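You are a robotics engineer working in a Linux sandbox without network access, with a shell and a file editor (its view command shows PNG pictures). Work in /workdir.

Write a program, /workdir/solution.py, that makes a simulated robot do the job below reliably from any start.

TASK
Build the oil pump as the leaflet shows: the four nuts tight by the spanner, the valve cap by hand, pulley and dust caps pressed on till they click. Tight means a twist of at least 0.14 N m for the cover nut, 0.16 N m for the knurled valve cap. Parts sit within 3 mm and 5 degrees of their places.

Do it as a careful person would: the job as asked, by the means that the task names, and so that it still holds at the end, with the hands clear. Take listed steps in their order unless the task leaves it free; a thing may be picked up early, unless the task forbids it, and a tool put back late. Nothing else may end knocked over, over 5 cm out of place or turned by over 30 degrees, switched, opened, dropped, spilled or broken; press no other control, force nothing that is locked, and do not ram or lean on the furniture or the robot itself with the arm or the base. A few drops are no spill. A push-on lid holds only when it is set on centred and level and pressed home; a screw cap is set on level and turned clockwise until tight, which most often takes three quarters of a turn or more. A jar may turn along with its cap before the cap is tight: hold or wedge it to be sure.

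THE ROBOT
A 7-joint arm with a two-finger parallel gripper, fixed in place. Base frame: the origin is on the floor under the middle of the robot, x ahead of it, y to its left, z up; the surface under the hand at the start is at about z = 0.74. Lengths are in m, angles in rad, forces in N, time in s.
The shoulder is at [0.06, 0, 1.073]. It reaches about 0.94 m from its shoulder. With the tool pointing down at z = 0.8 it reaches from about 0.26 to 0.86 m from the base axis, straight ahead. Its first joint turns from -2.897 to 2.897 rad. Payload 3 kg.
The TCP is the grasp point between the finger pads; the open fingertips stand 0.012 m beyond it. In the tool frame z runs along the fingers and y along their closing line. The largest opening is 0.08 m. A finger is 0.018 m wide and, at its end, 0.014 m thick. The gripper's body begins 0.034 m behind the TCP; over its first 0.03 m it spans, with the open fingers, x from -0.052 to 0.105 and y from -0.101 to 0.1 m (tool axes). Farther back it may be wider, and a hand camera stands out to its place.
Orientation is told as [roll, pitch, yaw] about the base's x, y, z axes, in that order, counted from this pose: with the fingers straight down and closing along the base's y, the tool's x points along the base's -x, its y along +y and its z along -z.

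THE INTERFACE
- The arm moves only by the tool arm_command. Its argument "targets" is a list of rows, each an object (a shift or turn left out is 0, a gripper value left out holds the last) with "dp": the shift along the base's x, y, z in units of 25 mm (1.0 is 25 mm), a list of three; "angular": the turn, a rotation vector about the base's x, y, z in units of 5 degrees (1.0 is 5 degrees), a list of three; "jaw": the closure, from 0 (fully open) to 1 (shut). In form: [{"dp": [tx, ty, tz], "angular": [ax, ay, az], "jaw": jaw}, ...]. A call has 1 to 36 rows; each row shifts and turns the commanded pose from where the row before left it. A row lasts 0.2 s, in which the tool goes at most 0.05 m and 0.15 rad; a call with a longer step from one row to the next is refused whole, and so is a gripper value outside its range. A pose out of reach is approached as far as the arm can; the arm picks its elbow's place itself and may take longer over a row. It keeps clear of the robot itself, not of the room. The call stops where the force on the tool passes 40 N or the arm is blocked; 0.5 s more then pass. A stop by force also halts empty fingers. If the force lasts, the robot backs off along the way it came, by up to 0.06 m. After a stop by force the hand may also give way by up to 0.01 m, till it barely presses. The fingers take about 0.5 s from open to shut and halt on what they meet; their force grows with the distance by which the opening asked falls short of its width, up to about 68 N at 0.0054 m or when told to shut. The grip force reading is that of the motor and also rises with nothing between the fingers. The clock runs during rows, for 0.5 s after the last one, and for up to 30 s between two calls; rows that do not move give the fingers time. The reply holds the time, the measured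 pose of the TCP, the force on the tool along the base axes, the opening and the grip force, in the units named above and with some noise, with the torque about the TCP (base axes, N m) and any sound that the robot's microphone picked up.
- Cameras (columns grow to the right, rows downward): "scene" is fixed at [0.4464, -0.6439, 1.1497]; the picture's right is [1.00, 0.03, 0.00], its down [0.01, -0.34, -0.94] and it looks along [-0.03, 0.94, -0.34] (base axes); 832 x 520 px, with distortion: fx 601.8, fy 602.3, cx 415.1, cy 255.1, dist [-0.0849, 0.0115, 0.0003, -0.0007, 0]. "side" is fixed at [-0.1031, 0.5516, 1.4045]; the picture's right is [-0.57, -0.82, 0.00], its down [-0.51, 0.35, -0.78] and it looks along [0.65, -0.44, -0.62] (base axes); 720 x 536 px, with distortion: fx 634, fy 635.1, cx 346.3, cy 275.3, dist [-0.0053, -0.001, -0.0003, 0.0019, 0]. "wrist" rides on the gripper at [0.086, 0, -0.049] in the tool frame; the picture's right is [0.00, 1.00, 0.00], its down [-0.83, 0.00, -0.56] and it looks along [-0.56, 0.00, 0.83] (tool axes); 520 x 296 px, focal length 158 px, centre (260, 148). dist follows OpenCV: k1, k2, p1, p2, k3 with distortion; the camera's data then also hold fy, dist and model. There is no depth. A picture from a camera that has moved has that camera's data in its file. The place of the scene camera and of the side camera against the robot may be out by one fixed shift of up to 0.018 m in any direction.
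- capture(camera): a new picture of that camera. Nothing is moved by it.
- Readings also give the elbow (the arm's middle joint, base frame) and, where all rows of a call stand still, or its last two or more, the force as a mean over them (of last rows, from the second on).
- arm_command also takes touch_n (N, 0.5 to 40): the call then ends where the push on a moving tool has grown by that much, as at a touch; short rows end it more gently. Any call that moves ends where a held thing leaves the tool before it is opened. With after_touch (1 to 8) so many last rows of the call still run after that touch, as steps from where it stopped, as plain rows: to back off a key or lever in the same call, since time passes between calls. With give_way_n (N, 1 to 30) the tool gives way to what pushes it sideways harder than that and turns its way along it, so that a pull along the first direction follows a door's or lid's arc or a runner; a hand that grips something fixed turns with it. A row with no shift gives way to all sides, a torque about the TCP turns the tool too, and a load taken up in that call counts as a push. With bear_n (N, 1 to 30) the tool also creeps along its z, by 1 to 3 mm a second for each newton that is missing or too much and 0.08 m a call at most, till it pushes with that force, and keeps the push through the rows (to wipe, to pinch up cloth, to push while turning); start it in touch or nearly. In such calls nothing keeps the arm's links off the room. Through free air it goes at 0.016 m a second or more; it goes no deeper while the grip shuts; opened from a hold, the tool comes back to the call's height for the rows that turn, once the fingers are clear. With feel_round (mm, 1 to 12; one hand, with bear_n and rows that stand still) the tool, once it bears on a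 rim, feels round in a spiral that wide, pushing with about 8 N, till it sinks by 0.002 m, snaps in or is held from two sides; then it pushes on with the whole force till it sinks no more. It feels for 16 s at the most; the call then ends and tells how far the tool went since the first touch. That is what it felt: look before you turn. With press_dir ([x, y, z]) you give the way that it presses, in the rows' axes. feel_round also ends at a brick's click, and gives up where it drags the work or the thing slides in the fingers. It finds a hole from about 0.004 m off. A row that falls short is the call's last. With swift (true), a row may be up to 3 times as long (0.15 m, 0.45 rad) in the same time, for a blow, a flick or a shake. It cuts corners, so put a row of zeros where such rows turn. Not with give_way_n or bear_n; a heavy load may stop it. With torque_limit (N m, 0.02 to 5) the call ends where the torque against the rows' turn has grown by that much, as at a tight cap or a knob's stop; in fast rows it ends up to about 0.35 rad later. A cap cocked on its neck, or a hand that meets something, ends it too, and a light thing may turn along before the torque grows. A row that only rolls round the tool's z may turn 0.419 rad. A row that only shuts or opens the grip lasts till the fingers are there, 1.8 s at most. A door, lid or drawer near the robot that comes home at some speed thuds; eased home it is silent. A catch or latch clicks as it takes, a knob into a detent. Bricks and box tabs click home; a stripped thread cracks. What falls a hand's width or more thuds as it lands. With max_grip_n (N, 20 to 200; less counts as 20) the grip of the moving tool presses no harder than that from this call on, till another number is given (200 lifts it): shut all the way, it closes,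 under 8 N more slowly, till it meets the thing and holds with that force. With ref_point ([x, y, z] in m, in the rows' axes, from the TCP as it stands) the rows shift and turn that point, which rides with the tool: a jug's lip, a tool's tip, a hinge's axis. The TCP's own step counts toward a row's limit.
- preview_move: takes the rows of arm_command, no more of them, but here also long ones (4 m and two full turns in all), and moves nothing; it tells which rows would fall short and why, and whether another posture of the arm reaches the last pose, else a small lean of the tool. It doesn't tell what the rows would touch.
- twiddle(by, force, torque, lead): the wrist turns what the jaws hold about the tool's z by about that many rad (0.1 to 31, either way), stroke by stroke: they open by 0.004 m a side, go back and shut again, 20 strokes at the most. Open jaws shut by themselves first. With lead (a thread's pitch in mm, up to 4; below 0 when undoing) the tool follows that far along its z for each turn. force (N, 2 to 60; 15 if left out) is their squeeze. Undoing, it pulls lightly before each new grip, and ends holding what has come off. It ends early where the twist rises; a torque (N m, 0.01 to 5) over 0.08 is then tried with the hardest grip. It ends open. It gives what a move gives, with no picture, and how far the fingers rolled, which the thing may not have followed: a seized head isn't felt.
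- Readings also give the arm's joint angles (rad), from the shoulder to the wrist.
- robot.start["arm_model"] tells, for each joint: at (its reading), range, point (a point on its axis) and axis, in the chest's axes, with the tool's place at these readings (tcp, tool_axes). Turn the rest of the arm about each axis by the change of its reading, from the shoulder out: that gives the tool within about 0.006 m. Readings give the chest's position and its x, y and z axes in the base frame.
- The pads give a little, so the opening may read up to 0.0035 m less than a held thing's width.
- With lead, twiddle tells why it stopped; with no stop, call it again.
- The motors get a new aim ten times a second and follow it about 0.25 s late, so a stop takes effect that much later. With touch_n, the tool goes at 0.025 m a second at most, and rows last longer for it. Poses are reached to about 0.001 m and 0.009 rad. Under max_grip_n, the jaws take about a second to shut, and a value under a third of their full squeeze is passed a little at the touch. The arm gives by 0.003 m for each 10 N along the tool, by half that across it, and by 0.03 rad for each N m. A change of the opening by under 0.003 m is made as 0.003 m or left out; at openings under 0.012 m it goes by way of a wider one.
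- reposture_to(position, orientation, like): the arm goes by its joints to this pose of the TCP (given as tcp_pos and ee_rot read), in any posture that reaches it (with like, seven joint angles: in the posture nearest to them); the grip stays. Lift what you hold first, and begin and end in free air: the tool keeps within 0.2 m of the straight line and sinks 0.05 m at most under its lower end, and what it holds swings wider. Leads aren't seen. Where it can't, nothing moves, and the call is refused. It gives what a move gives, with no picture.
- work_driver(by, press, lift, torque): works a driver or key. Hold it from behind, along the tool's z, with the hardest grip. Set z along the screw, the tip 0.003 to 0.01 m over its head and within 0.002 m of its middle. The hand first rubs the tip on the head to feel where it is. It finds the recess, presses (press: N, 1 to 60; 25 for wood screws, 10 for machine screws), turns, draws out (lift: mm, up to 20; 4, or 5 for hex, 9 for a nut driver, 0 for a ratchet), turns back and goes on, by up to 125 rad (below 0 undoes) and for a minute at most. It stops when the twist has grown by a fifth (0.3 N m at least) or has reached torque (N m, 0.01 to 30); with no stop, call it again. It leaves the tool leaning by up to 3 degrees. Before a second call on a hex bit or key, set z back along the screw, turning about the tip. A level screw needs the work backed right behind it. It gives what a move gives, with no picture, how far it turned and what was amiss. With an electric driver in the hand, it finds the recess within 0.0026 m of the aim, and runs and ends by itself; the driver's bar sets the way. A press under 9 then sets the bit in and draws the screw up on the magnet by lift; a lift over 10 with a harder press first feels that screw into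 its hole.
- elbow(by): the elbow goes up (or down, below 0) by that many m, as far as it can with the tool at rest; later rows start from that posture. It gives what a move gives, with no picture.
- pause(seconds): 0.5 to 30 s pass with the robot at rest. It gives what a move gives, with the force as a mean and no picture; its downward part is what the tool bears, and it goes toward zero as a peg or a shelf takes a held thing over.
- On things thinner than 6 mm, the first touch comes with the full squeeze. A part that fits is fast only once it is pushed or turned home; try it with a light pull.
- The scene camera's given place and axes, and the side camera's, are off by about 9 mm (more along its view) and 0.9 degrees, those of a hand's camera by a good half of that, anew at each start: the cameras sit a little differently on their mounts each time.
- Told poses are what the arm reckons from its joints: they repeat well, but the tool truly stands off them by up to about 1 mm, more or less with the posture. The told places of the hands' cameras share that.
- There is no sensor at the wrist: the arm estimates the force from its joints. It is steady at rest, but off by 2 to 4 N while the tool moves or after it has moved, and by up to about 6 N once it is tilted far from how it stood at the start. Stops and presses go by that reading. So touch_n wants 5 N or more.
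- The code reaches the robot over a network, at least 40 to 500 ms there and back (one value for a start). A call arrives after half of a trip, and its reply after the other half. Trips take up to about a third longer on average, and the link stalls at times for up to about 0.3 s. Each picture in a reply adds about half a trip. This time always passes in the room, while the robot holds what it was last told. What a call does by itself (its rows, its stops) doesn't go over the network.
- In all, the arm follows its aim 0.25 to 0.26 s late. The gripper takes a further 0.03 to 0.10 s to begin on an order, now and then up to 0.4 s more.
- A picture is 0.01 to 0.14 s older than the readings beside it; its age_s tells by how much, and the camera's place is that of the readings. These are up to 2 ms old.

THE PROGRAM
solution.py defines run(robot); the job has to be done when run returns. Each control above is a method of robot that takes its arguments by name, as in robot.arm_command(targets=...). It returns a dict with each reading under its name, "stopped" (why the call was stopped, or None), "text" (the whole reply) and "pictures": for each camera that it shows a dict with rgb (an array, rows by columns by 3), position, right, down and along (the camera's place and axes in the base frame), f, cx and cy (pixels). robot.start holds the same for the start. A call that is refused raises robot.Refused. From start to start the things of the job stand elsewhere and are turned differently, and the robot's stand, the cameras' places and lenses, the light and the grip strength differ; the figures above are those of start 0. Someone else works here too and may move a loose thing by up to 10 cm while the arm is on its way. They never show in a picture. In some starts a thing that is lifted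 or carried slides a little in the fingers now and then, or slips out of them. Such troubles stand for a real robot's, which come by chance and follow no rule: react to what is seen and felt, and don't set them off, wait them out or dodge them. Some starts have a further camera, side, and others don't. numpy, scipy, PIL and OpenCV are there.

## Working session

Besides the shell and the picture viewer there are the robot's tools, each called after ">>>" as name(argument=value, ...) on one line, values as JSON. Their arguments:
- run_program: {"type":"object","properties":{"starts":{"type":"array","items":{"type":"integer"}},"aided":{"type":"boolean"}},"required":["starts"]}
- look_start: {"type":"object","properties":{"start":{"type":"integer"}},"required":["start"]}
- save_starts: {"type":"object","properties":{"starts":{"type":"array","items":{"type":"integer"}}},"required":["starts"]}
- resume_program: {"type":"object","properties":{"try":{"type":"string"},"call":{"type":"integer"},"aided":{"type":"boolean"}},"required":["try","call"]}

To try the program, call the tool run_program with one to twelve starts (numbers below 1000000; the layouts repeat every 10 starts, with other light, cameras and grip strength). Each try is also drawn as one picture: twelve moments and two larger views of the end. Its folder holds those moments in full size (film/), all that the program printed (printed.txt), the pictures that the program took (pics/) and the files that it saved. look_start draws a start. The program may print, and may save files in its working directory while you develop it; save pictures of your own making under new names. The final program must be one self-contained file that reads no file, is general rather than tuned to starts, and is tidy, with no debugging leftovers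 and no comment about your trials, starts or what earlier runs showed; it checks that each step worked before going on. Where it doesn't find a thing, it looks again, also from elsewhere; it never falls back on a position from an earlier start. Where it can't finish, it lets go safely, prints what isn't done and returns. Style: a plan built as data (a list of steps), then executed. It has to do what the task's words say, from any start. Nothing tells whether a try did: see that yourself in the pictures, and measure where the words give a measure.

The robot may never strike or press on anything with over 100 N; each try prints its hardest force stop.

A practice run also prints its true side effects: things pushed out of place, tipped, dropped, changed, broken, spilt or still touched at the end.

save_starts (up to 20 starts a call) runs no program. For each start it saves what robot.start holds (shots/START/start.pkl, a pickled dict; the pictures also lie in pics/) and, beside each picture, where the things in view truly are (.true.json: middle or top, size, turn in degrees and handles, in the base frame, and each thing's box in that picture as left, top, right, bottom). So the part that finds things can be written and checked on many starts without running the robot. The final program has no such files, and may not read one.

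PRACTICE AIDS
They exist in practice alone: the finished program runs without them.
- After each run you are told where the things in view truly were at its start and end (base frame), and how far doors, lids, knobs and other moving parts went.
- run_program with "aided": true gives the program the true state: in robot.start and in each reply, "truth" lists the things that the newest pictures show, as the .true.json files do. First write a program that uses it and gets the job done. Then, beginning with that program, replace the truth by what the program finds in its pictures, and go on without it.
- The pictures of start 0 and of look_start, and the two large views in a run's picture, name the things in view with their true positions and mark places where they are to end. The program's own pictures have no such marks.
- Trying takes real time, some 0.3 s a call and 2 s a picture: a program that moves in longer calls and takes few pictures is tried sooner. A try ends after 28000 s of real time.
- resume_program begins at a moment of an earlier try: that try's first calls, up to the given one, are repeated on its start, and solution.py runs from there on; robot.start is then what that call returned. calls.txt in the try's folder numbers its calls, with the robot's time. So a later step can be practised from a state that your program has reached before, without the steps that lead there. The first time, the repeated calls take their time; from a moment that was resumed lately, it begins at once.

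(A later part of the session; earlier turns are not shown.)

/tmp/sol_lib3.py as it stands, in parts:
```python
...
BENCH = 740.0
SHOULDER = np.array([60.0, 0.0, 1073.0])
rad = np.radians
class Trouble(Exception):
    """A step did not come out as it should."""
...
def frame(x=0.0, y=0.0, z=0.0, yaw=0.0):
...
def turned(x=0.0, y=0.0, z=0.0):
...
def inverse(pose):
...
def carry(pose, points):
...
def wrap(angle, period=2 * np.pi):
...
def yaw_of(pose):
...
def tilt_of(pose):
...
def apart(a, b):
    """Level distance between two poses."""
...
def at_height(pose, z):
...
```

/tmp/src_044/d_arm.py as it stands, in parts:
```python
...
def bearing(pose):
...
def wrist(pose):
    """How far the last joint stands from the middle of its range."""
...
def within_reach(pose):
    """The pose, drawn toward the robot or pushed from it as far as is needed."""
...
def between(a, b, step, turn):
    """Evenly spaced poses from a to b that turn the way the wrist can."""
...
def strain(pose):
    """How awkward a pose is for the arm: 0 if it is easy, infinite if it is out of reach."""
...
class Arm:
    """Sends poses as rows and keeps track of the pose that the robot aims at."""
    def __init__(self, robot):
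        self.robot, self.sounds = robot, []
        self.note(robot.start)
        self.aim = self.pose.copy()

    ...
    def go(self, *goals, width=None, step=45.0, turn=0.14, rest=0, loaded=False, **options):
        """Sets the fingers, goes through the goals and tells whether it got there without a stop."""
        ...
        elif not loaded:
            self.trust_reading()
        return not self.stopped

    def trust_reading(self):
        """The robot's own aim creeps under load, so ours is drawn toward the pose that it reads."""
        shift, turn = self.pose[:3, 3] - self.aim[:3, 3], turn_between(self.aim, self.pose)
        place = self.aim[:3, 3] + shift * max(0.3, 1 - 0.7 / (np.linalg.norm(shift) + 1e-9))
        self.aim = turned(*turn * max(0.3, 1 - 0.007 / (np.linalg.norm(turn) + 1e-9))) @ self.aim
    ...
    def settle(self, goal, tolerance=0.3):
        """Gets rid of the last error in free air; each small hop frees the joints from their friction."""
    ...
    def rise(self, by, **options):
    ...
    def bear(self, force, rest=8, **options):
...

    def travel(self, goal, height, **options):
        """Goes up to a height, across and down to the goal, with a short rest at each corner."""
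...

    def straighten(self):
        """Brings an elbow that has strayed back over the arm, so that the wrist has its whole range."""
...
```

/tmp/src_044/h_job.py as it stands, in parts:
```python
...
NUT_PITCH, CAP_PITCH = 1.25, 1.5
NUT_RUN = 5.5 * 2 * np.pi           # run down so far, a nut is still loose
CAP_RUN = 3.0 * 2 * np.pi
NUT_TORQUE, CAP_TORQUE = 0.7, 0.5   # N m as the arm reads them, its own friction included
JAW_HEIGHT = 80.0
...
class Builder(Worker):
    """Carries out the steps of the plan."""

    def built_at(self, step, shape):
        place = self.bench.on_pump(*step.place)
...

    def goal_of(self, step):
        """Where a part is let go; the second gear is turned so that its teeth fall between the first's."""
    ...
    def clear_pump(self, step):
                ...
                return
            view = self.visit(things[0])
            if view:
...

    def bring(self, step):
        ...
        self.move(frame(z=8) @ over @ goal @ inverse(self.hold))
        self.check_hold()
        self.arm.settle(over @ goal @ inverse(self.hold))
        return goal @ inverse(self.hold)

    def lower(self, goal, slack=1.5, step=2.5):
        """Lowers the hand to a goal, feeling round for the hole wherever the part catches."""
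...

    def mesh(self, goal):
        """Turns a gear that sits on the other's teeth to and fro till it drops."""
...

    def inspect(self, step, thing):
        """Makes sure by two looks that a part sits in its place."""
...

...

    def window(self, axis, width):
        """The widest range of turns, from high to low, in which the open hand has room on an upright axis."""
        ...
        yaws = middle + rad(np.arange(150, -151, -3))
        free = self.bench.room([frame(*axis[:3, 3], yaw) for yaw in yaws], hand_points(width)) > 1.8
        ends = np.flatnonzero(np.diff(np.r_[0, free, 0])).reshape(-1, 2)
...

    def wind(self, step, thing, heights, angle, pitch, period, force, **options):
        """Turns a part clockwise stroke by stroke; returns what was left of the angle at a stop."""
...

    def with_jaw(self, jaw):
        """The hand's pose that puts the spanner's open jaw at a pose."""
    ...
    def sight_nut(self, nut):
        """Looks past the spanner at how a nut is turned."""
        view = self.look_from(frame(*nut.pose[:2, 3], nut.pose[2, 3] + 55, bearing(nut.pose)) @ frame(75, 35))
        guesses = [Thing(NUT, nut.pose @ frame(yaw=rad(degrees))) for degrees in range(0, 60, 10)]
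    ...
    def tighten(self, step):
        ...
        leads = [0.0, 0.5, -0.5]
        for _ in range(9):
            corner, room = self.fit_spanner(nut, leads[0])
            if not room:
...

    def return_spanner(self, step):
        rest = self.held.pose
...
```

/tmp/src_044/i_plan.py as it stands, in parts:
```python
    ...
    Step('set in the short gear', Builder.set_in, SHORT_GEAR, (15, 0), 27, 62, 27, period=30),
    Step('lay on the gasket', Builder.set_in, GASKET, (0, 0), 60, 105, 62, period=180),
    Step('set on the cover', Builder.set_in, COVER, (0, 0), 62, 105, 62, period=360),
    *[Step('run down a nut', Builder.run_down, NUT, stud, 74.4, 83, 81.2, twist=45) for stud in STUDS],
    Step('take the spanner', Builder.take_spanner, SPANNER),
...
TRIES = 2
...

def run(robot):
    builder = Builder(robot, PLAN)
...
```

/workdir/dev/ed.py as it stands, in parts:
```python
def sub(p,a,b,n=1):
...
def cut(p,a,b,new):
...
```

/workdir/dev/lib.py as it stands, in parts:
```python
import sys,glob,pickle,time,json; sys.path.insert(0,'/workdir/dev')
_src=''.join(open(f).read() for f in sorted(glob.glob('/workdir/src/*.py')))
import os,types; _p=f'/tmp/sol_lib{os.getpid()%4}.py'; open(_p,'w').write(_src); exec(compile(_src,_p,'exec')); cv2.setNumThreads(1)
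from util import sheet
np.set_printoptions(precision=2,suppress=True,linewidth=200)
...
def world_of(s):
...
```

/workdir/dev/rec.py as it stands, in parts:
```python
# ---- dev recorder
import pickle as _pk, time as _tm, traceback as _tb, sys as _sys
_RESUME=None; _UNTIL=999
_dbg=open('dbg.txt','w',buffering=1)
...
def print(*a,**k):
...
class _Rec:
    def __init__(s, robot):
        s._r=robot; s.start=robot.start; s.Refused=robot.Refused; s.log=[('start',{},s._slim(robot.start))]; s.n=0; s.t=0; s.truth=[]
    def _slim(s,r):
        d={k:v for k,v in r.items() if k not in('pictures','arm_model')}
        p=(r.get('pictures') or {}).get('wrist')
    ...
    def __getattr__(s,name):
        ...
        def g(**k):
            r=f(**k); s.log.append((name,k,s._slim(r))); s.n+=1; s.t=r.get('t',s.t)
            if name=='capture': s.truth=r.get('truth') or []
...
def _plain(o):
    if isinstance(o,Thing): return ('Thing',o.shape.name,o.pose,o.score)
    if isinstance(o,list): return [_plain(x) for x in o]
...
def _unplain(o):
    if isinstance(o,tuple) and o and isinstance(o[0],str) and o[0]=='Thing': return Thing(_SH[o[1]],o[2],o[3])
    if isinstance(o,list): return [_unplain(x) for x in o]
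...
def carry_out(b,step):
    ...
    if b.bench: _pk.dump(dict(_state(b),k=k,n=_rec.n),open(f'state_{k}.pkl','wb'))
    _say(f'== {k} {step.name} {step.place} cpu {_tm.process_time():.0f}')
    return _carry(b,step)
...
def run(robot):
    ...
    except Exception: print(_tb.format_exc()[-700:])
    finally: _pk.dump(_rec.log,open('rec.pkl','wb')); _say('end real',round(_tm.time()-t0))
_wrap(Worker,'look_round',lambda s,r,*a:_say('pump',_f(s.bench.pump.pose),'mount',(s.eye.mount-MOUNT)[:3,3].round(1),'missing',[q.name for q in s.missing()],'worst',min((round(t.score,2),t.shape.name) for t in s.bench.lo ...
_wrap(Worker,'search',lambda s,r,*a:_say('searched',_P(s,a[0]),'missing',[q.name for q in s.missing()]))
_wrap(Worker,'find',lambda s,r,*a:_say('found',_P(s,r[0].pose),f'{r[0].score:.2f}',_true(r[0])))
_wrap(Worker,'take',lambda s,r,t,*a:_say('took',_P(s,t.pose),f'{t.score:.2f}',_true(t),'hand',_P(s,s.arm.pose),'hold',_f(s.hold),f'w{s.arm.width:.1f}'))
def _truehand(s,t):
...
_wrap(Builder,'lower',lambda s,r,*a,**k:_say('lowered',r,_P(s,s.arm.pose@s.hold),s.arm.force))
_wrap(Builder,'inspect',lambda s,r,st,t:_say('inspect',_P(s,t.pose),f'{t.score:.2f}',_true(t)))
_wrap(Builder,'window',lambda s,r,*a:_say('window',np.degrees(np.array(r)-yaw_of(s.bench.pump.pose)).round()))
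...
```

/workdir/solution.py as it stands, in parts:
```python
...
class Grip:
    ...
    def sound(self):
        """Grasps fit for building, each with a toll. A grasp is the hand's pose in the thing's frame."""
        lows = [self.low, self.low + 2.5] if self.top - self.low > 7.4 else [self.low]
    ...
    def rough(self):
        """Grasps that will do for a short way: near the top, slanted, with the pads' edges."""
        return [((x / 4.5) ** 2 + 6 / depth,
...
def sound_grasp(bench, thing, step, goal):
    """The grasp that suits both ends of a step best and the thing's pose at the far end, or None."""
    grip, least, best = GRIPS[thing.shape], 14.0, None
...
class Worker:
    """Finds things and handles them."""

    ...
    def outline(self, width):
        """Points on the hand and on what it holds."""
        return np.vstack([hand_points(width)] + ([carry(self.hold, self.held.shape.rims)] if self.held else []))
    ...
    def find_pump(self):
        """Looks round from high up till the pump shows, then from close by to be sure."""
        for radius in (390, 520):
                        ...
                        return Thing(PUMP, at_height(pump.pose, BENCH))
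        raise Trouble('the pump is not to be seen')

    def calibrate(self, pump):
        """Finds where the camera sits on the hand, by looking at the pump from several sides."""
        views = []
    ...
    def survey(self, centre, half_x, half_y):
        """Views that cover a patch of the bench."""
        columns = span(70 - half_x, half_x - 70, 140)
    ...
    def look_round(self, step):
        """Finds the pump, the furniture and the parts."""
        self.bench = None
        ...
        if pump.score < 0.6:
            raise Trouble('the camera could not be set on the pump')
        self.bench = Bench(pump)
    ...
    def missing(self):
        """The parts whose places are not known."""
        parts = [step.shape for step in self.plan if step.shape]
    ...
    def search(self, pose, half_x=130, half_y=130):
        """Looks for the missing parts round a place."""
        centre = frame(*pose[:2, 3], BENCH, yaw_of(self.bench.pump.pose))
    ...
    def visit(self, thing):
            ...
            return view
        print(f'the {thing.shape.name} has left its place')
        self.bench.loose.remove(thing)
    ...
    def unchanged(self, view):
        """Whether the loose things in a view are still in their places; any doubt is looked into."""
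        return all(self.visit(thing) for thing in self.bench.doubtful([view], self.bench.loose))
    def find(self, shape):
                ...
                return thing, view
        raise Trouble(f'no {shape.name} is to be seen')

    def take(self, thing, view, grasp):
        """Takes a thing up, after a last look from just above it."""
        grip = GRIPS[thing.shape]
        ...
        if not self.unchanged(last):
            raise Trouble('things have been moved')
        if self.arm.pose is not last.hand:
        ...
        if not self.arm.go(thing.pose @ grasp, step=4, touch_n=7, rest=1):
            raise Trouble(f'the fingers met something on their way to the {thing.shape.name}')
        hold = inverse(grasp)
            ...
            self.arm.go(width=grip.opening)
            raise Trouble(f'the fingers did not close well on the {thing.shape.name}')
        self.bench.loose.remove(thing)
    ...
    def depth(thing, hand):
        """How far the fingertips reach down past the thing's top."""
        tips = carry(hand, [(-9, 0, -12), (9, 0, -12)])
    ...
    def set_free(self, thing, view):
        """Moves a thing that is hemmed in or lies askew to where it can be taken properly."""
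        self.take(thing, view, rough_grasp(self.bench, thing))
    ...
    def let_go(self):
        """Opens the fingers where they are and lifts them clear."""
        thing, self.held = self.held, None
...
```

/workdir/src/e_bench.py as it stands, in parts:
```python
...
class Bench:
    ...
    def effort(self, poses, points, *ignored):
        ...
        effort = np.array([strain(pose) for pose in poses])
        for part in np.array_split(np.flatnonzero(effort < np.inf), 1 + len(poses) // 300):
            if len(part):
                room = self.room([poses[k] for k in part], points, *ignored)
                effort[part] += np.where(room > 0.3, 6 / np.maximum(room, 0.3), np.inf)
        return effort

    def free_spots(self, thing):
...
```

View /workdir/v/a.png

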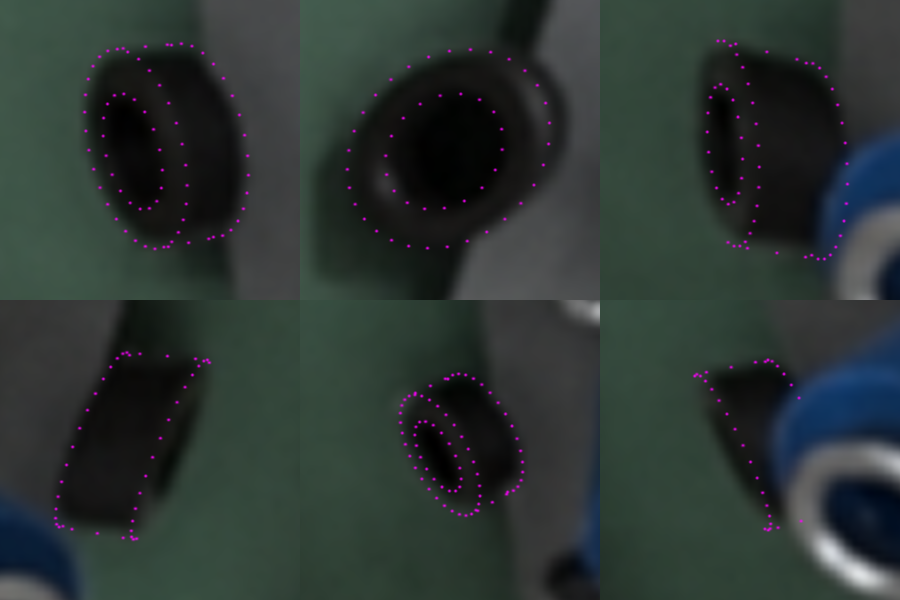

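```bash
cd /workdir && cat > src/f_grips.py <<'E'
# ---------------------------------------------------------------- how things are held

ANY_TURN, ACROSS = range(0, 360, 15), range(0, 360, 180)


@dataclass(frozen=True)
class Grip:
    lows: tuple                 # how far over the thing's foot the fingertips may end
    top: float                  # where its sides end
    width: float
    force: float = 60.0
    turns: range = ANY_TURN     # the turns of the hand against the thing that give a sound hold, in degrees
    spare: float = 6.0          # how much wider the fingers open
    shifts: tuple = (0,)        # how far from its middle it may be held

    @property
    def opening(self):
        return self.width + self.spare

    def sound(self):
        """Grasps fit for building, each with a toll. A grasp is the hand's pose in the thing's frame."""
        return [(1.25 * k + abs(shift) / 12, frame(shift, 0, low + 12 * np.cos(tilt) + 9 * abs(np.sin(tilt))) @ turned(y=tilt))
                for tilt in rad([0, 12, -12, 22, -22, 30, -30]) for k, low in enumerate(self.lows) for shift in self.shifts]

    def rough(self):
        """Grasps that will do for a short way: near the top, slanted, with the pads' edges."""
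        return [((x / 4.5) ** 2 + max(self.top / 2, 6) / depth + abs(shift) / 12,
                 frame(shift, 0, max(self.top - depth / 2, min(depth, self.top) / 2 + 0.6)) @ turned(y=tilt)
                 @ frame(x, 0, 12 - min(depth, self.top) / 2))
                for tilt in rad(np.arange(-130, 131, 10)) for depth in (5, 8, 14) for x in (0, -3.5, 3.5, -6.5, 6.5)
                for shift in self.shifts]


PLATE = dict(turns=ACROSS, spare=10, shifts=(0, -15, 15))
GRIPS = {
    BUSH: Grip((10, 12.5), 18, 18), DOWEL: Grip((27, 29.5), 42, 8),
    LONG_GEAR: Grip((60, 62.5), 78, 12, 200), SHORT_GEAR: Grip((35, 37.5), 46, 12, 200),
    CHAMBER: Grip((4, 6.5), 20, 58, 200, **PLATE), GASKET: Grip((-1, 0.6), 2, 58, 20, **PLATE),
    COVER: Grip((2, 4.5), 12, 58, 200, **PLATE), NUT: Grip((2.4, 4.9), 11, 13, 40, range(30, 390, 60), 7),
    PISTON: Grip((9,), 16, 12, 40), SPRING: Grip((15, 17.5), 23, 12, 20), VALVE_CAP: Grip((3, 5.5), 17, 26.8, 200),
    SEAL: Grip((4,), 10, 22, 30), PULLEY: Grip((2.5, 5), 16, 44, 200, spare=8), DUST_CAP: Grip((2.5, 5), 14.5, 18, 30),
    SPANNER: Grip((-2, 0.6), 6, 13.6, 200, range(1), 10)}


def stance(shape, grasp):
    """How a thing so held can be left on a level top: upright, leaning too little to fall over, or else lying."""
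    points, axis = hand_points(GRIPS[shape].opening), np.cross(grasp[:3, 2], [0, 0, 1]) / np.sin(tilt_of(grasp) + 1e-9)
    leans = [0] if shape.flat else [*span(0, 0.6 * np.arctan(2 * shape.solids[0][4] / shape.height), 0.07), np.pi / 2]
    for lean in leans:
        pose = shape.resting(turned(*lean * axis))
        lack = max(0.35 - carry(pose @ grasp, points)[:, 2].min(), 0)
        if tilt_of(pose @ grasp) < rad(55) and lack <= 5 * shape.flat:
            return frame(z=lack) @ pose
    return None


def rough_grasp(bench, thing):
    """The best grasp for getting a thing out of a corner or off its side, which may swap its ends."""
    shape, grip, options = thing.shape, GRIPS[thing.shape], []
    ends = [thing.pose]
    if shape.even and tilt_of(thing.pose) > 0.9:
        ends.append(thing.pose @ frame(z=shape.height) @ turned(y=np.pi))
    for toll, grasp in grip.rough():
        stood = stance(shape, grasp)
        for pose in ends if stood is not None else ():
            turns = ACROSS if shape.flat else np.arange(0, 360, 7.5)
            if tilt_of(pose) > 0.5 and not shape.flat:
                turns = np.degrees(np.arctan2(pose[2, 1], pose[2, 0])) + np.array([0, 180, 15, -15, 165, 195])
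            options += [(toll + 8 * tilt_of(stood) + min(abs(wrap(a - np.array(grip.turns), 360)).min() / 20, 2) ** 2,
                         pose, frame(yaw=rad(a)) @ grasp) for a in turns]
    best = bench.easiest([pose @ grasp for _, pose, grasp in options], [toll for toll, _, _ in options],
                         hand_points(grip.opening), thing)
    _, thing.pose, grasp = options[best]
    return grasp


def sound_grasp(bench, thing, step, goal):
    """The grasp that suits both ends of a step best and the thing's pose at the far end, or None."""
    grip, least, best = GRIPS[thing.shape], 14.0, None
    points = hand_points(grip.opening)
    for toll, grasp in grip.sound() if tilt_of(thing.pose) < 0.1 else ():
        if toll + 2 * (tilt_of(grasp) / rad(24)) ** 2 + 1.2 > least:
            continue
        picks = bench.effort([thing.pose @ frame(yaw=rad(a)) @ grasp for a in grip.turns], points, thing)
        places = bench.effort([goal @ frame(yaw=rad(b)) @ grasp for b in ANY_TURN], points, thing)
        places = np.max([np.roll(places, k) for k in range(step.twist // 15 + 1)], axis=0)
        for a, pick in zip(grip.turns, picks):
            for b, place in zip(ANY_TURN, places):
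                if (b - a) % step.period == 0 and pick < 6.5 and toll + pick + place < least:
                    least, best = toll + pick + place, (frame(yaw=rad(a)) @ grasp, goal @ frame(yaw=rad(b - a)))
    return best


@dataclass(frozen=True)
class Step:
    name: str
    action: callable
    shape: Shape = None
    place: tuple = (0, 0)
    seat: float = 0.0           # the height of the part's foot when it is home,
    entry: float = 0.0          # where it first meets the pump,
    release: float = 0.0        # and where the fingers let it go
    period: int = 15            # the turn in degrees after which it fits again
    twist: int = 0              # how far it is turned before the fingers first open


E
cat > src/g_hand.py <<'E'
# ---------------------------------------------------------------- looking, taking and letting go

class Worker:
    """Finds things and handles them."""

    def __init__(self, robot, plan):
        self.robot, self.arm, self.eye = robot, Arm(robot), Eye()
        self.plan = plan
        self.bench = None
        self.held, self.hold = None, None

    def look(self):
        picture = self.robot.capture(camera='wrist')['pictures']['wrist']
        return View(self.eye, picture, self.arm.pose, self.arm.width)

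    def outline(self, width):
        """Points on the hand and on what it holds."""
        return np.vstack([hand_points(width)] + ([carry(self.hold, self.held.shape.rims)] if self.held else []))

    def free_heights(self, poses, width):
        """For each pose, the least height from its own up at which the hand and its load are well clear."""
        heights, points = np.array([pose[2, 3] for pose in poses]), self.outline(width)
        tight = np.arange(len(poses) if self.bench else 0)
        while len(tight) and heights[tight].max() < BENCH + 350:
            tight = tight[self.bench.room([at_height(poses[k], heights[k] - 10) for k in tight], points) < 8]
            heights[tight] += 6
        return heights

    def clear_of_things(self, pose):
        return at_height(pose, self.free_heights([pose], self.arm.width)[0])

    def move(self, goal, width=None):
        """Goes to a pose over whatever is in the way; a load is carried gently, and no higher than it has to be."""
        arm = self.arm
        if width is not None:
            arm.go(self.clear_of_things(arm.aim))
        path, ends = [arm.aim] + between(arm.aim, goal, 20, 0.12), [arm.aim[2, 3], goal[2, 3]]
        heights = self.free_heights([at_height(pose, min(ends)) for pose in path], width or arm.width)
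        heights[[0, -1]] = np.maximum(heights[[0, -1]], ends)
        if self.held:
            heights = maximum_filter1d(heights, 3)
            heights = np.minimum(np.maximum.accumulate(heights), np.maximum.accumulate(heights[::-1])[::-1])
            path = [at_height(pose, height) for pose, height in zip(path, heights)]
        else:
            path = [at_height(pose, heights.max()) for pose in (arm.aim, goal)]
        up, down = path[0][2, 3] > ends[0] + 1, path[-1][2, 3] > ends[1] + 1
        if not arm.go(*path[:1] * 2 * int(up), *path[1:-1], *path[-1:] * 2 * int(down), goal,
                      width=width, step=25 if self.held else 45, rest=1):
            raise Trouble(f'the arm was stopped on its way: {arm.stopped}')

    def look_from(self, pose):
        self.move(self.clear_of_things(within_reach(pose)))
        return self.look()

    def look_at(self, place, height, back, aside=0.0):
        """A view of a place from a height over the bench, with the camera on the robot's side."""
        return self.look_from(frame(*place[:2, 3], height, bearing(place)) @ frame(back, aside))

    def spot_pump(self, view, centre, half, step):
        pump = Map([view], centre, half, half, step).search(PUMP, stances(PUMP, BENCH, step), 1)[0]
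        return fit([view], pump, (10, 10, 10, 0, 0, 0.1))

    def find_pump(self):
        """Looks round from high up till the pump shows, then from close by to be sure."""
        for radius in (390, 520):
            for degrees in (20, 55, -15, 90, -50, -85):
                view = self.look_from(frame(*SHOULDER[:2], BENCH + 320, rad(degrees)) @ frame(radius))
                pump = self.spot_pump(view, view.hand @ frame(70), 300, 3.0)
                if pump.score > 0.4:
                    view = self.look_from(at_height(pump.pose, BENCH + 135) @ frame(0, 20, 0, np.pi / 2))
                    pump = self.spot_pump(view, pump.pose, 40, 1.5)
                    if pump.score > 0.47:
                        return Thing(PUMP, at_height(pump.pose, BENCH))
        raise Trouble('the pump is not to be seen')

    def calibrate(self, pump):
        """Finds where the camera sits on the hand, by looking at the pump from several sides."""
        views = []
        for degrees in (90, 65, 20, 115, 170, 220, 265):
            pose = pump.pose @ frame(0, 0, 125, rad(degrees)) @ frame(25)
            if abs(wrist(pose)) < rad(160):
                views.append(self.look_from(pose))
                fit(views, pump, (5, 5, 0, 0, 0, 0.05), reaches=(8, 6, 4, 3, 2) if len(views) == 1 else (4, 3, 2),
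                    mount_leeway=(6, 6, 6, 0.01, 0.01, 0.01))
        balance(views, pump)
        return views

    def survey(self, centre, half_x, half_y, spacing=140):
        """Views that cover a patch of the bench."""
        columns = span(spacing / 2 - half_x, half_x - spacing / 2, spacing)
        return [self.look_from(at_height(centre, BENCH + 125) @ frame(x, y, 0, np.pi / 2))
                for k, y in enumerate(span(half_y - 40, 100 - half_y, 100)) for x in columns[::(-1) ** k]]

    def look_round(self, step):
        """Finds the pump, the furniture and the parts."""
        self.bench = None
        pump = self.find_pump()
        close = self.calibrate(pump)
        views = self.survey(pump.pose @ frame(*AREA[:2]), *AREA[2:])
        fit(close + nearest_views(views, pump, 4), pump, (5, 5, 0, 0, 0, 0.05), reaches=(4, 3, 2, 1.5, 1.5),
            mount_leeway=(6, 6, 6, 0.02, 0.02, 0.02))
        if pump.score < 0.6:
            raise Trouble('the camera could not be set on the pump')
        self.bench = Bench(pump)
        self.bench.find_furniture(views)
        self.bench.take_stock(close + views, self.bench.on_pump(*AREA[:2]), *AREA[2:], self.missing())

    def missing(self):
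        """The parts whose places are not known."""
        parts = [step.shape for step in self.plan if step.shape]
        for thing in self.bench.loose + self.bench.built + [self.held] * bool(self.held):
            parts.remove(thing.shape)
        return parts

    def search(self, pose, half_x=130, half_y=130, spacing=90):
        """Looks for the missing parts round a place."""
        centre = frame(*pose[:2, 3], BENCH, yaw_of(self.bench.pump.pose))
        views = self.survey(centre, half_x, half_y, spacing)
        for thing in self.bench.doubtful(views, self.bench.loose):
            self.bench.loose.remove(thing)
        self.bench.take_stock(views, centre, half_x, half_y, self.missing())

    def visit(self, thing):
        """Fresh views of a loose thing; none, after a search for it, if it has left its place."""
        height, place = thing.top + max(45, 2 * thing.shape.radius - 50), frame(*thing.middle)
        views = [self.look_at(place, height, *spot) for spot in ([(50, 45), (50, -45)] * thing.askew + [(70, 0)])]
        if refit(views, thing, self.bench.besides(thing), spins=4).score > (0.45 if thing.askew else 0.55):
            self.bench.stand(thing)
            return views
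        print(f'the {thing.shape.name} has left its place')
        self.bench.loose.remove(thing)
        self.search(place)
        return []

    def unchanged(self, view, *ignored):
        """Whether the loose things in a view are still in their places; any doubt is looked into."""
        things = [thing for thing in self.bench.loose if thing not in ignored]
        return all(self.visit(thing) for thing in self.bench.doubtful([view], things))

    def find(self, shape):
        """A loose thing of that kind and fresh views of it."""
        for _ in range(4):
            if not any(thing.shape is shape for thing in self.bench.loose):
                self.search(self.bench.on_pump(*AREA[:2]), *AREA[2:], 140)
            things = [thing for thing in self.bench.loose if thing.shape is shape]
            if not things:
                break
            thing = min(things, key=lambda thing: apart(thing.pose, self.bench.pump.pose))
            self.arm.straighten()
            views = self.visit(thing)
            if views and self.unchanged(views[-1], thing):
                return thing, views
        raise Trouble(f'no {shape.name} is to be seen')

    def take(self, thing, views, grasp):
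        """Takes a thing up, after a last look from just above it."""
        arm, grip = self.arm, GRIPS[thing.shape]
        over = frame(z=self.depth(thing, thing.pose @ grasp) + 4)
        hover = frame(z=14) @ over @ thing.pose @ grasp
        self.move(hover, grip.opening)
        last = self.look()
        if not self.unchanged(last):
            raise Trouble('things have been moved')
        if arm.pose is not last.hand:
            self.move(hover)
        refit(views + [last], thing, self.bench.besides(thing))
        goal = thing.pose @ grasp
        arm.settle(over @ goal, 0.5)
        arm.go(frame(z=-2 * (thing.shape is GASKET)) @ goal, step=4, touch_n=7, rest=1)
        if arm.height > goal[2, 3] + 1.5:
            raise Trouble(f'the fingers met something on their way to the {thing.shape.name}')
        hold = inverse(grasp)
        hold[[0, 2], 3] = (inverse(arm.pose) @ thing.pose)[[0, 2], 3]
        arm.go(width=0, max_grip_n=grip.force, rest=1, loaded=True)
        if not grip.width - 3.2 < arm.width < grip.width + 2.2:
            arm.go(width=grip.opening)
            raise Trouble(f'the fingers did not close well on the {thing.shape.name}')
        self.bench.loose.remove(thing)
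        self.held, self.hold, arm.least_width = thing, hold, grip.width - 3.5
        arm.rise(16, loaded=True)

    @staticmethod
    def depth(thing, hand):
        """How far the fingertips reach down past the thing's top."""
        return max(thing.top - carry(hand, [(-9, 0, -12), (9, 0, -12)])[:, 2].min(), 0)

    def set_down(self, goal):
        """Leaves the held thing at a pose."""
        self.move(frame(z=12) @ goal @ inverse(self.hold))
        self.check_hold()
        self.arm.go(frame(z=0.3) @ goal @ inverse(self.hold), step=2, touch_n=6, rest=1)
        thing = self.let_go()
        self.bench.loose.append(thing)
        return thing

    def put_down(self):
        """Leaves the held thing on a free spot of the bench, upright if the hold allows."""
        thing, grasp = self.held, inverse(self.hold)
        thing.pose = self.arm.pose @ self.hold
        stood = stance(thing.shape, grasp)
        if stood is None:
            stood = thing.shape.resting(self.hold)
        lying = tilt_of(stood) > 1
        goals = [spot @ frame(yaw=rad(a)) @ stood for spot in self.bench.free_spots(thing) for a in ANY_TURN]
        tolls = [k / 100 + abs(wrist(goal @ grasp) - wrist(self.arm.pose)) / 4
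                 + wrist(frame(*goal[:3, 3], np.arctan2(*goal[1::-1, 2 * lying]))) ** 2 * (lying or thing.shape is SPANNER)
                 for k, goal in enumerate(goals)]
        points = np.vstack([hand_points(GRIPS[thing.shape].opening), carry(self.hold, thing.shape.rims)])
        goal = goals[self.bench.easiest([frame(z=2) @ goal @ grasp for goal in goals], tolls, points)]
        self.set_down(goal)
        thing.askew = lying
        thing.pose = goal if lying else frame(*thing.pose[:2, 3], BENCH, yaw_of(thing.pose))

    def set_free(self, thing, views):
        """Moves a thing that is hemmed in or lies askew to where it can be taken properly."""
        self.take(thing, views, rough_grasp(self.bench, thing))
        self.put_down()

    def check_hold(self):
        """Looks at how a plate or the spanner sits in the fingers, and takes note if it has slid."""
        view, shape = self.look(), self.held.shape
        guesses = [Thing(shape, view.hand @ frame(x, 0, z) @ turned(y=pitch) @ self.hold)
                   for x in range(-8, 9, 2) for z in (0, -3) for pitch in rad(np.arange(-10, 11, 2))]
        seen = best_fit([view], guesses, (2, 0.3, 2, 0.01, 0.05, 0.01), axes=view.hand)
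        slide = np.linalg.norm(seen.middle - Thing(shape, view.hand @ self.hold).middle)
        if seen.score > 0.6 and (shape is SPANNER or shape.flat and slide > 1.2):
            self.hold = inverse(view.hand) @ seen.pose
        return seen

    def release(self):
        """Notes that the hand no longer holds its thing, and where that was."""
        thing, self.held, self.arm.least_width = self.held, None, -np.inf
        thing.pose = self.arm.pose @ self.hold
        return thing

    def let_go(self):
        """Opens the fingers where they are and lifts them clear."""
        thing = self.release()
        self.arm.go(width=GRIPS[thing.shape].opening, rest=1)
        self.arm.rise(self.depth(thing, self.arm.pose) + 8)
        return thing


E
cat > /tmp/e4.py <<'E'
import sys; sys.path.insert(0,'/workdir/dev')
from ed import *
sub('e_bench.py','''        for part in np.array_split(np.flatnonzero(effort < np.inf), 1 + len(poses) // 300):
            if len(part):
                room = self.room([poses[k] for k in part], points, *ignored)
                effort[part] += np.where(room > 0.3, 6 / np.maximum(room, 0.3), np.inf)
        return effort
''','''        possible = np.flatnonzero(effort < np.inf)
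        if len(possible):
            room = self.room([poses[k] for k in possible], points, *ignored)
            effort[possible] += np.where(room > 0.3, 6 / np.maximum(room, 0.3), np.inf)
        return effort

    def easiest(self, poses, tolls, points, *ignored):
        """The number of the pose for which effort and toll together are least."""
        bounds = np.array([strain(pose) for pose in poses]) + tolls
        order, totals = np.argsort(bounds), np.full(len(poses), np.inf)
        for first in range(0, len(poses), 100):
            part = order[first:first + 100]
            if bounds[part[0]] < totals.min():
                totals[part] = self.effort([poses[k] for k in part], points, *ignored) + np.take(tolls, part)
        if totals.min() == np.inf:
            raise Trouble('the hand has no room')
        return totals.argmin()
''')
sub('d_arm.py',"        self.robot, self.sounds = robot, []\n","        self.robot, self.sounds = robot, []\n        self.least_width = -np.inf      # under this opening the fingers have lost their load\n")
sub('d_arm.py',"""            self.trust_reading()
        return not self.stopped
""","""            self.trust_reading()
        if 'left the tool' in self.stopped and self.least_width > 0:
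            self.least_width = np.inf
        if self.width < self.least_width:
            raise Trouble('the part has slipped out of the fingers')
        return not self.stopped
""")
cut('d_arm.py','    def travel(','    def straighten','')
# ---- job
sub('h_job.py','''    """Carries out the steps of the plan."""

''','''    """Carries out the steps of the plan. Each can be begun again after a trouble."""

    def __init__(self, robot, plan):
        super().__init__(robot, plan)
        self.astray = None          # a part that has left the fingers and has not been seen since
        self.spanner_rest = None

''')
cut('h_job.py','            view = self.visit(things[0])','    def lower(','''            views = self.visit(things[0])
            if views:
                self.set_free(things[0], views)

    def fetch(self, step, goal):
        """Takes up the step's part by a grasp that suits a goal; returns the goal as it is to be turned."""
        for _ in range(4):
            thing, views = self.find(step.shape)
            choice = sound_grasp(self.bench, thing, step, goal)
            if choice:
                self.take(thing, views, choice[0])
                return choice[1]
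            self.set_free(thing, views)
        raise Trouble(f'there is no good hold on the {step.shape.name}')

    def bring(self, step):
        """Fetches the step's part and holds it just over its place; returns the hand's pose for letting go."""
        goal, over = self.fetch(step, self.goal_of(step)), frame(z=step.entry - step.release + 4)
        self.move(frame(z=8) @ over @ goal @ inverse(self.hold))
        self.check_hold()
        self.arm.settle(over @ goal @ inverse(self.hold))
        return goal @ inverse(self.hold)

''')
cut('h_job.py','    def inspect(','    def window(','''    def seated(self, step, thing):
        """Looks twice at a step's place. Tells whether the part is in its seat, or else fits it where it has stuck."""
        seat, others = self.bench.on_pump(*step.place, step.seat), self.bench.besides(thing)
        height = max(seat[2, 3] + thing.shape.height, BENCH + step.entry) + 40
        views = [self.look_at(seat, height, back) for back in (86, 25)]
        thing.pose, thing.askew = frame(*seat[:3, 3], yaw_of(thing.pose)), False
        refit(views, thing, others, up=2, spins=4)
        if thing.score > 0.45 and np.linalg.norm(thing.pose[:3, 3] - seat[:3, 3]) < 2.5:
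            thing.pose[:3, 3] = seat[:3, 3]
            return True
        thing.askew = True
        guesses = [Thing(thing.shape, frame(*seat[:2, 3], BENCH + z, yaw_of(thing.pose))) for z in span(step.seat, step.entry, 2)]
        seen = best_fit(views, guesses, leeway(thing), others)
        thing.pose, thing.score = seen.pose, seen.score
        return False

    def leave_in_place(self, step):
        self.astray = self.let_go()
        if not self.seated(step, self.astray):
            raise Trouble(f'the {step.shape.name} is not in its place')
        self.bench.built.append(self.astray)
        self.astray = None

    def set_in(self, step):
        if self.built_at(step, step.shape):
            return
        goal = self.bring(step)
        if not self.lower(goal) and not (step.shape is SHORT_GEAR and self.mesh(goal)):
            raise Trouble(f'the {step.shape.name} does not go in')
        self.leave_in_place(step)

    def press_on(self, step):
        if self.built_at(step, step.shape):
            return
        goal = self.bring(step)
        self.lower(goal, slack=step.entry - step.release - 3, step=1.5)
        for force in (10, 15, 20, 25, 30):
            if not self.clicked():
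                self.arm.bear(force)
        if not self.clicked():
            raise Trouble(f'the {step.shape.name} did not click')
        self.leave_in_place(step)

    def clicked(self):
        return any('snap' in sound or 'click' in sound for sound in self.arm.sounds)

    def start_thread(self, step, pitch):
        """Sets a part on its thread, gives it a first short turn and tries it with a light pull."""
        arm, goal, angle = self.arm, self.bring(step), rad(step.twist)
        drop = pitch * angle / (2 * np.pi)
        for feel in (0, 2, 3):
            arm.go(frame(z=-3) @ goal, step=1.2, touch_n=6, loaded=True)
            if feel or arm.height > goal[2, 3] + 2.5:
                arm.bear(8, rest=3, feel_round=feel or 2)
            axis = frame(*(arm.pose @ self.hold)[:3, 3])
            arm.go(axis @ frame(z=-drop, yaw=-angle) @ inverse(axis) @ arm.pose, loaded=True)
            on = arm.pose
            if not arm.go(frame(z=6) @ on, step=1, touch_n=6, loaded=True) and arm.height < on[2, 3] + 2:
                arm.go(on, loaded=True)
                thing = self.let_go()
                thing.pose = frame(*self.bench.on_pump(*step.place, step.release - drop)[:3, 3], yaw_of(thing.pose))
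                self.bench.built.append(thing)
                return thing
            arm.settle(frame(z=step.entry - step.release + 4) @ goal)
        raise Trouble(f'the {step.shape.name} does not take the thread')

''')
sub('h_job.py',"def window(self, axis, width):","def window(self, axis, thing):")
sub('h_job.py',"hand_points(width)) > 1.8","hand_points(GRIPS[thing.shape].opening), thing) > 1.8")
cut('h_job.py','    def wind(','    def with_jaw(','''    def wind(self, thing, heights, depth, pitch, period, force, **options):
        """Turns a part clockwise stroke by stroke down to a depth; tells whether it was stopped before."""
        arm, grip = self.arm, GRIPS[thing.shape]
        axes = [frame(*thing.pose[:2, 3], BENCH + height) for height in heights]
        windows = [(*self.window(frame(z=-pitch / 2) @ axis, thing), axis) for axis in axes]
        high, low, axis = max(windows, key=lambda window: (window[0] - window[1]) // rad(70))
        yaw, lead = yaw_of(thing.pose) + np.pi / 2, pitch / (2 * np.pi)
        for stroke in range(60):
            start = high - (high - yaw) % period
            sweep = np.clip((thing.pose[2, 3] - BENCH - depth) / lead, 0, min(start - low, np.pi))
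            pose = frame(*axis[:3, 3], start)
            if stroke == 0:
                self.move(frame(z=22) @ pose, grip.opening)
                arm.settle(frame(z=10) @ pose, 0.5)
                arm.go(pose, step=4, touch_n=7)
            else:
                arm.go(pose, width=grip.opening, turn=0.4)
            if arm.stopped:
                raise Trouble(f'the fingers met something at the {thing.shape.name}')
            arm.go(width=0, max_grip_n=force, loaded=True)
            if arm.width < grip.width - 3.2:
                self.bench.built.remove(thing)
                self.astray = thing
                raise Trouble(f'the {thing.shape.name} is not on its thread')
            arm.go(pose @ frame(z=-lead * sweep, yaw=-sweep), loaded=True, **options)
            yaw = yaw_of(arm.pose) if arm.stopped else start - sweep
            thing.pose = frame(*thing.pose[:3, 3] - [0, 0, lead * ((start - yaw + 0.1) % (2 * np.pi) - 0.1)], yaw - np.pi / 2)
            if arm.stopped or thing.pose[2, 3] < BENCH + depth + 0.005:
                break
        stopped = arm.stopped
        arm.go(width=grip.opening, rest=1)
        arm.rise(20)
        return bool(stopped)

    def run_down(self, step):
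        """Runs a nut down its stud by hand, short of the cover."""
        nut = self.built_at(step, NUT) or self.start_thread(step, NUT_PITCH)
        self.wind(nut, (89.5, 93.8), step.seat, NUT_PITCH, rad(60), 20, turn=0.4)
        if not self.seated(step, nut):
            raise Trouble('the nut has not gone down')

    def screw_cap(self, step):
        """Turns the valve cap by hand till it is tight."""
        cap = self.built_at(step, VALVE_CAP) or self.start_thread(step, CAP_PITCH)
        tight = self.wind(cap, (63.0,), step.seat - CAP_PITCH, CAP_PITCH, 1e-6, 200, turn=0.12, torque_limit=CAP_TORQUE)
        if not tight or cap.pose[2, 3] > BENCH + step.seat + CAP_PITCH / 4 or not self.seated(step, cap):
            raise Trouble('the valve cap did not come tight')

    def take_spanner(self, step=None):
        if self.spanner_rest is None:
            self.spanner_rest = self.find(SPANNER)[0].pose.copy()
        if not self.held:
            self.fetch(Step('take the spanner', None, SPANNER, period=360), self.spanner_rest)

''')
cut('h_job.py','NUT_RUN =','NUT_TORQUE','')
sub('h_job.py',"self.look_from(frame(*nut.pose[:2, 3], nut.pose[2, 3] + 55, bearing(nut.pose)) @ frame(75, 35))","self.look_at(nut.pose, nut.pose[2, 3] + 55, 75, 35)")
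sub('h_job.py',"""        self.check_hold()
        self.arm.settle(self.with_jaw(first), 0.8)""","""        self.check_hold()
        if abs(self.hold[0, 3]) > 16 or tilt_of(self.hold) > rad(15):
            raise Trouble('the spanner has slid too far in the fingers')
        self.arm.settle(self.with_jaw(first), 0.8)""")
sub('h_job.py',"""        for _ in range(9):
            corner""","""        self.take_spanner()
        for _ in range(14):
            corner""")
cut('h_job.py','    def return_spanner',None,'''    def return_spanner(self, step=None):
        self.take_spanner()
        spanner = self.set_down(self.spanner_rest)
        spanner.pose, spanner.askew = self.spanner_rest.copy(), False
        if not self.visit(spanner):
            raise Trouble('the spanner is not in its place')

    def recover(self, step):
        """Gets the hand empty and clear after a trouble, and looks for what it has lost."""
        if self.held and self.arm.width < self.arm.least_width:
            self.astray = self.release()
        if self.held:
            return self.return_spanner() if self.held.shape is SPANNER else self.put_down()
        self.arm.rise(25)
        thing, self.astray = self.astray, None
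        if thing is None:
            return None
        place = thing.pose
        if thing.shape is step.shape and step.seat and apart(place, self.bench.on_pump(*step.place)) < 20:
            if self.seated(step, thing) and (step.action is Builder.set_in or self.clicked()):
                return self.bench.built.append(thing)
            if thing.score > 0.7:
                thing.askew = True
                return self.bench.loose.append(thing)
        return self.search(place)

    def stand_clear(self):
        """Leaves whatever is in the hand on the bench and lifts the hand away."""
        for _ in range(2):
            try:
                if self.held and self.arm.width >= self.arm.least_width:
                    self.return_spanner() if self.held.shape is SPANNER else self.put_down()
            except (Trouble, self.robot.Refused) as trouble:
                print(trouble)
        self.arm.least_width = -np.inf
        self.arm.go(at_height(self.arm.aim, BENCH + 220), within_reach(at_height(self.arm.aim, BENCH + 220)))


''')
sub('i_plan.py',"60, 105, 62, period=180","60, 105, 64.5, period=180")
sub('i_plan.py',"NUT, stud, 74.4,","NUT, stud, 74.3,")
cut('i_plan.py','TRIES =','def run(','''TRIES = 4


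def carry_out(builder, step):
    """Tries a step till it is done, and tells whether it is."""
    builder.arm.sounds.clear()
    for attempt in range(TRIES):
        try:
            if attempt:
                builder.recover(step)
            step.action(builder, step)
            return True
        except (Trouble, builder.robot.Refused) as trouble:
            print(f'{step.name}: {trouble}')
    return False


''')
E
python3 /tmp/e4.py && python3 - <<'E'
s=open('/workdir/dev/rec.py').read()
s=s.replace("s.log=[('start',{},s._slim(robot.start))]; s.n=0","s.f=open('rec.pkl','wb'); s.add(('start',{},s._slim(robot.start))); s.n=0")
s=s.replace("    def _slim(s,r):","    def add(s,x): _pk.dump(x,s.f); s.f.flush()\n    def _slim(s,r):")
s=s.replace("s.log.append((name,k,s._slim(r)))","s.add((name,k,s._slim(r)))")
s=s.replace("finally: _pk.dump(_rec.log,open('rec.pkl','wb')); _say('end real',round(_tm.time()-t0))","finally: _say('end real',round(_tm.time()-t0),'MB',_rs.getrusage(0).ru_maxrss//1000)")
s=s.replace("import pickle as _pk,","cv2.setNumThreads(1)\nimport resource as _rs, pickle as _pk,")
s=s.replace("o.pose,o.score)","o.pose,o.score,o.askew)").replace("Thing(_SH[o[1]],o[2],o[3])","Thing(_SH[o[1]],*o[2:])")
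s=s.replace("cpu {_tm.process_time():.0f}')","cpu {_tm.process_time():.0f} real {_tm.time()-_T0:.0f}')").replace("_RESUME=None;","_T0=_tm.time(); _RESUME=None;")
s=s.replace("_wrap(Builder,'inspect',lambda s,r,st,t:_say('inspect',","_wrap(Builder,'seated',lambda s,r,st,t:_say('seated',r,")
s=s.replace("""_wrap(Worker,'search',lambda s,r,*a:_say('searched',_P(s,a[0]),'missing',[q.name for q in s.missing()]))""","""_wrap(Worker,'search',lambda s,r,*a:_say('searched',_P(s,a[0]),'missing',[(q.name,_truths(s,q)) for q in s.missing()],'last',s.bench.loose and (s.bench.loose[-1].shape.name,_P(s,s.bench.loose[-1].pose),round(s.bench.loose[-1].score,2)),f'cpu {_tm.process_time():.0f}'))
def _truths(s,q):
    return [(carry(inverse(s.bench.pump.pose),np.array(u['centre'])*1000).round().tolist(),u['tilt']) for u in _rec.truth if q.name.split()[0] in u['name'] and q.name.split()[-1] in u['name']]
_wrap(Worker,'visit',lambda s,r,t:_say('visit',t.shape.name,len(r),_P(s,t.pose),f'{t.score:.2f}',_true(t)))""")
s=s.replace("""_wrap(Worker,'find',lambda s,r,*a:_say('found',_P(s,r[0].pose),f'{r[0].score:.2f}',_true(r[0])))\n""","")
s=s.replace("min((round(t.score,2),t.shape.name) for t in s.bench.loose)))","min((round(t.score,2),t.shape.name) for t in s.bench.loose),'askew',[t.shape.name for t in s.bench.loose if t.askew]))")
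open('/workdir/dev/rec.py','w').write(s)
E
cat > dev/t24.py <<'E'
from lib import *
rng=np.random.default_rng(0)
b=world_of(10); B=b.bench
for sh in [BUSH,DOWEL,LONG_GEAR,SHORT_GEAR,NUT,PISTON,SPRING,VALVE_CAP,SEAL,DUST_CAP,PULLEY]:
    txt=''; t0=time.time()
    for k in range(6):
        t=Thing(sh,B.on_pump(0,-130)@sh.resting(frame(yaw=k*np.pi/3)@turned(y=np.pi/2 if k<5 else np.pi)),askew=True)
        try:
            g=rough_grasp(B,t); st=stance(sh,g)
            txt+=f' | h{np.degrees(tilt_of(t.pose@g)):.0f} g{np.degrees(tilt_of(g)):.0f} s{np.degrees(tilt_of(st)):.0f} r{B.room([t.pose@g],hand_points(GRIPS[sh].opening),t)[0]:.1f}'
        except Trouble: txt+=' | NO'
    print(sh.name,txt,f'{(time.time()-t0)/6:.1f}s')
E
python3 dev/t24.py; python3 dev/t18.py
```

```text
bush  | h10 g80 s90 r4.9 | h10 g100 s90 r0.8 | h10 g80 s27 r3.5 | h10 g80 s90 r4.9 | h10 g100 s90 r0.8 | h0 g0 s0 r7.4 0.6s
dowel  | h0 g90 s90 r4.1 | h20 g110 s90 r2.0 | NO | h0 g90 s90 r4.1 | h20 g110 s90 r2.0 | h0 g0 s0 r7.8 0.4s
long gear  | h33 g60 s5 r2.5 | h18 g100 s90 r4.7 | h33 g60 s5 r2.9 | h30 g60 s5 r6.0 | h33 g60 s5 r2.9 | NO 0.4s
short gear  | NO | h18 g100 s90 r4.5 | h42 g50 s6 r2.1 | h40 g50 s6 r6.2 | NO | NO 0.4s
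nut  | h10 g80 s90 r3.7 | NO | h10 g80 s28 r2.5 | h10 g80 s90 r3.7 | NO | h0 g0 s0 r6.2 0.6s
piston  | h10 g80 s90 r3.5 | NO | h10 g80 s90 r3.0 | h10 g80 s90 r3.5 | NO | h0 g0 s0 r6.0 0.5s
spring  | h10 g80 s90 r3.6 | h10 g100 s90 r0.7 | h0 g90 s90 r1.9 | h10 g80 s90 r3.6 | h10 g100 s90 r0.7 | h0 g0 s0 r7.4 0.5s
valve cap  | NO | h15 g90 s90 r3.8 | h10 g100 s90 r5.5 | h30 g60 s27 r0.7 | NO | NO 0.4s
seal  | h20 g70 s39 r2.1 | h15 g90 s35 r0.4 | h10 g80 s28 r5.1 | h20 g70 s39 r2.1 | h15 g90 s35 r0.4 | h0 g0 s0 r6.0 0.7s
dust cap  | NO | NO | h10 g100 s90 r3.8 | h10 g80 s90 r3.2 | NO | NO 0.4s
pulley  | NO | h15 g90 s38 r3.3 | h15 g90 s38 r4.1 | h30 g60 s27 r2.8 | NO | NO 0.5s
10 2s  FREE nut(85.9,-23.2,10.0,13.5) (86.3,-26.5,27.4,96.0) t20 x-3 r2.4->(155.7,-87.9,0.0,89.9); | 
11 1s  |  cover(-285,87) t22 r[6. 6.]; seal(78,-36) t22 r[2.5 3. ];
12 1s  FREE nut(105.8,-0.1,10.0,44.2) (109.2,0.3,25.0,-173.3) t0 x4 r5.7->(140.9,87.1,0.0,90.0); | 
13 1s  |  cover(-285,123) t22 r[6. 6.];
14 1s  |  piston(-48,70) t22 r[9.9 4.5]; seal(71,63) t22 r[2.2 3. ];
15 3s  FREE nut(77.8,-27.0,10.0,50.9) (80.9,-32.8,26.2,118.4) t20 x1 r1.9->(96.5,-117.1,0.0,45.1); |  cover(-281,54) t22 r[6. 6.];
16 2s  FREE spring(-62.7,-9.4,10.0,0.0) (-70.0,-9.4,29.8,180.0) t10 x-4 r5.0->(-66.1,-117.1,0.0,45.0); |  nut(94,-28) t22 r[4.2 6.7];
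17 3s  FREE bush(-47.5,-50.7,10.0,0.0) (-51.6,-53.8,34.2,-142.5) t10 x-1 r3.6->(-66.1,101.7,0.0,44.9); | 
18 5s  FREE bush(61.4,32.3,10.0,0.0) (63.4,37.0,34.2,-112.5) t10 x1 r2.7->(67.0,101.7,0.0,45.1); FREE nut(52.7,-43.4,10.0,22.8) (61.4,-46.9,25.2,157.8) t20 x4 r2.5->(-36.5,-131.7,0.0,45.1); | 
19 2s  FREE nut(75.8,-25.1,10.0,-3.6) (78.9,-34.0,25.2,-71.1) t20 x-4 r2.5->(111.3,-117.1,0.0,90.1); |  cover(-289,84) t22 r[6. 6.]; piston(36,67) t22 r[10.   4.5];
```

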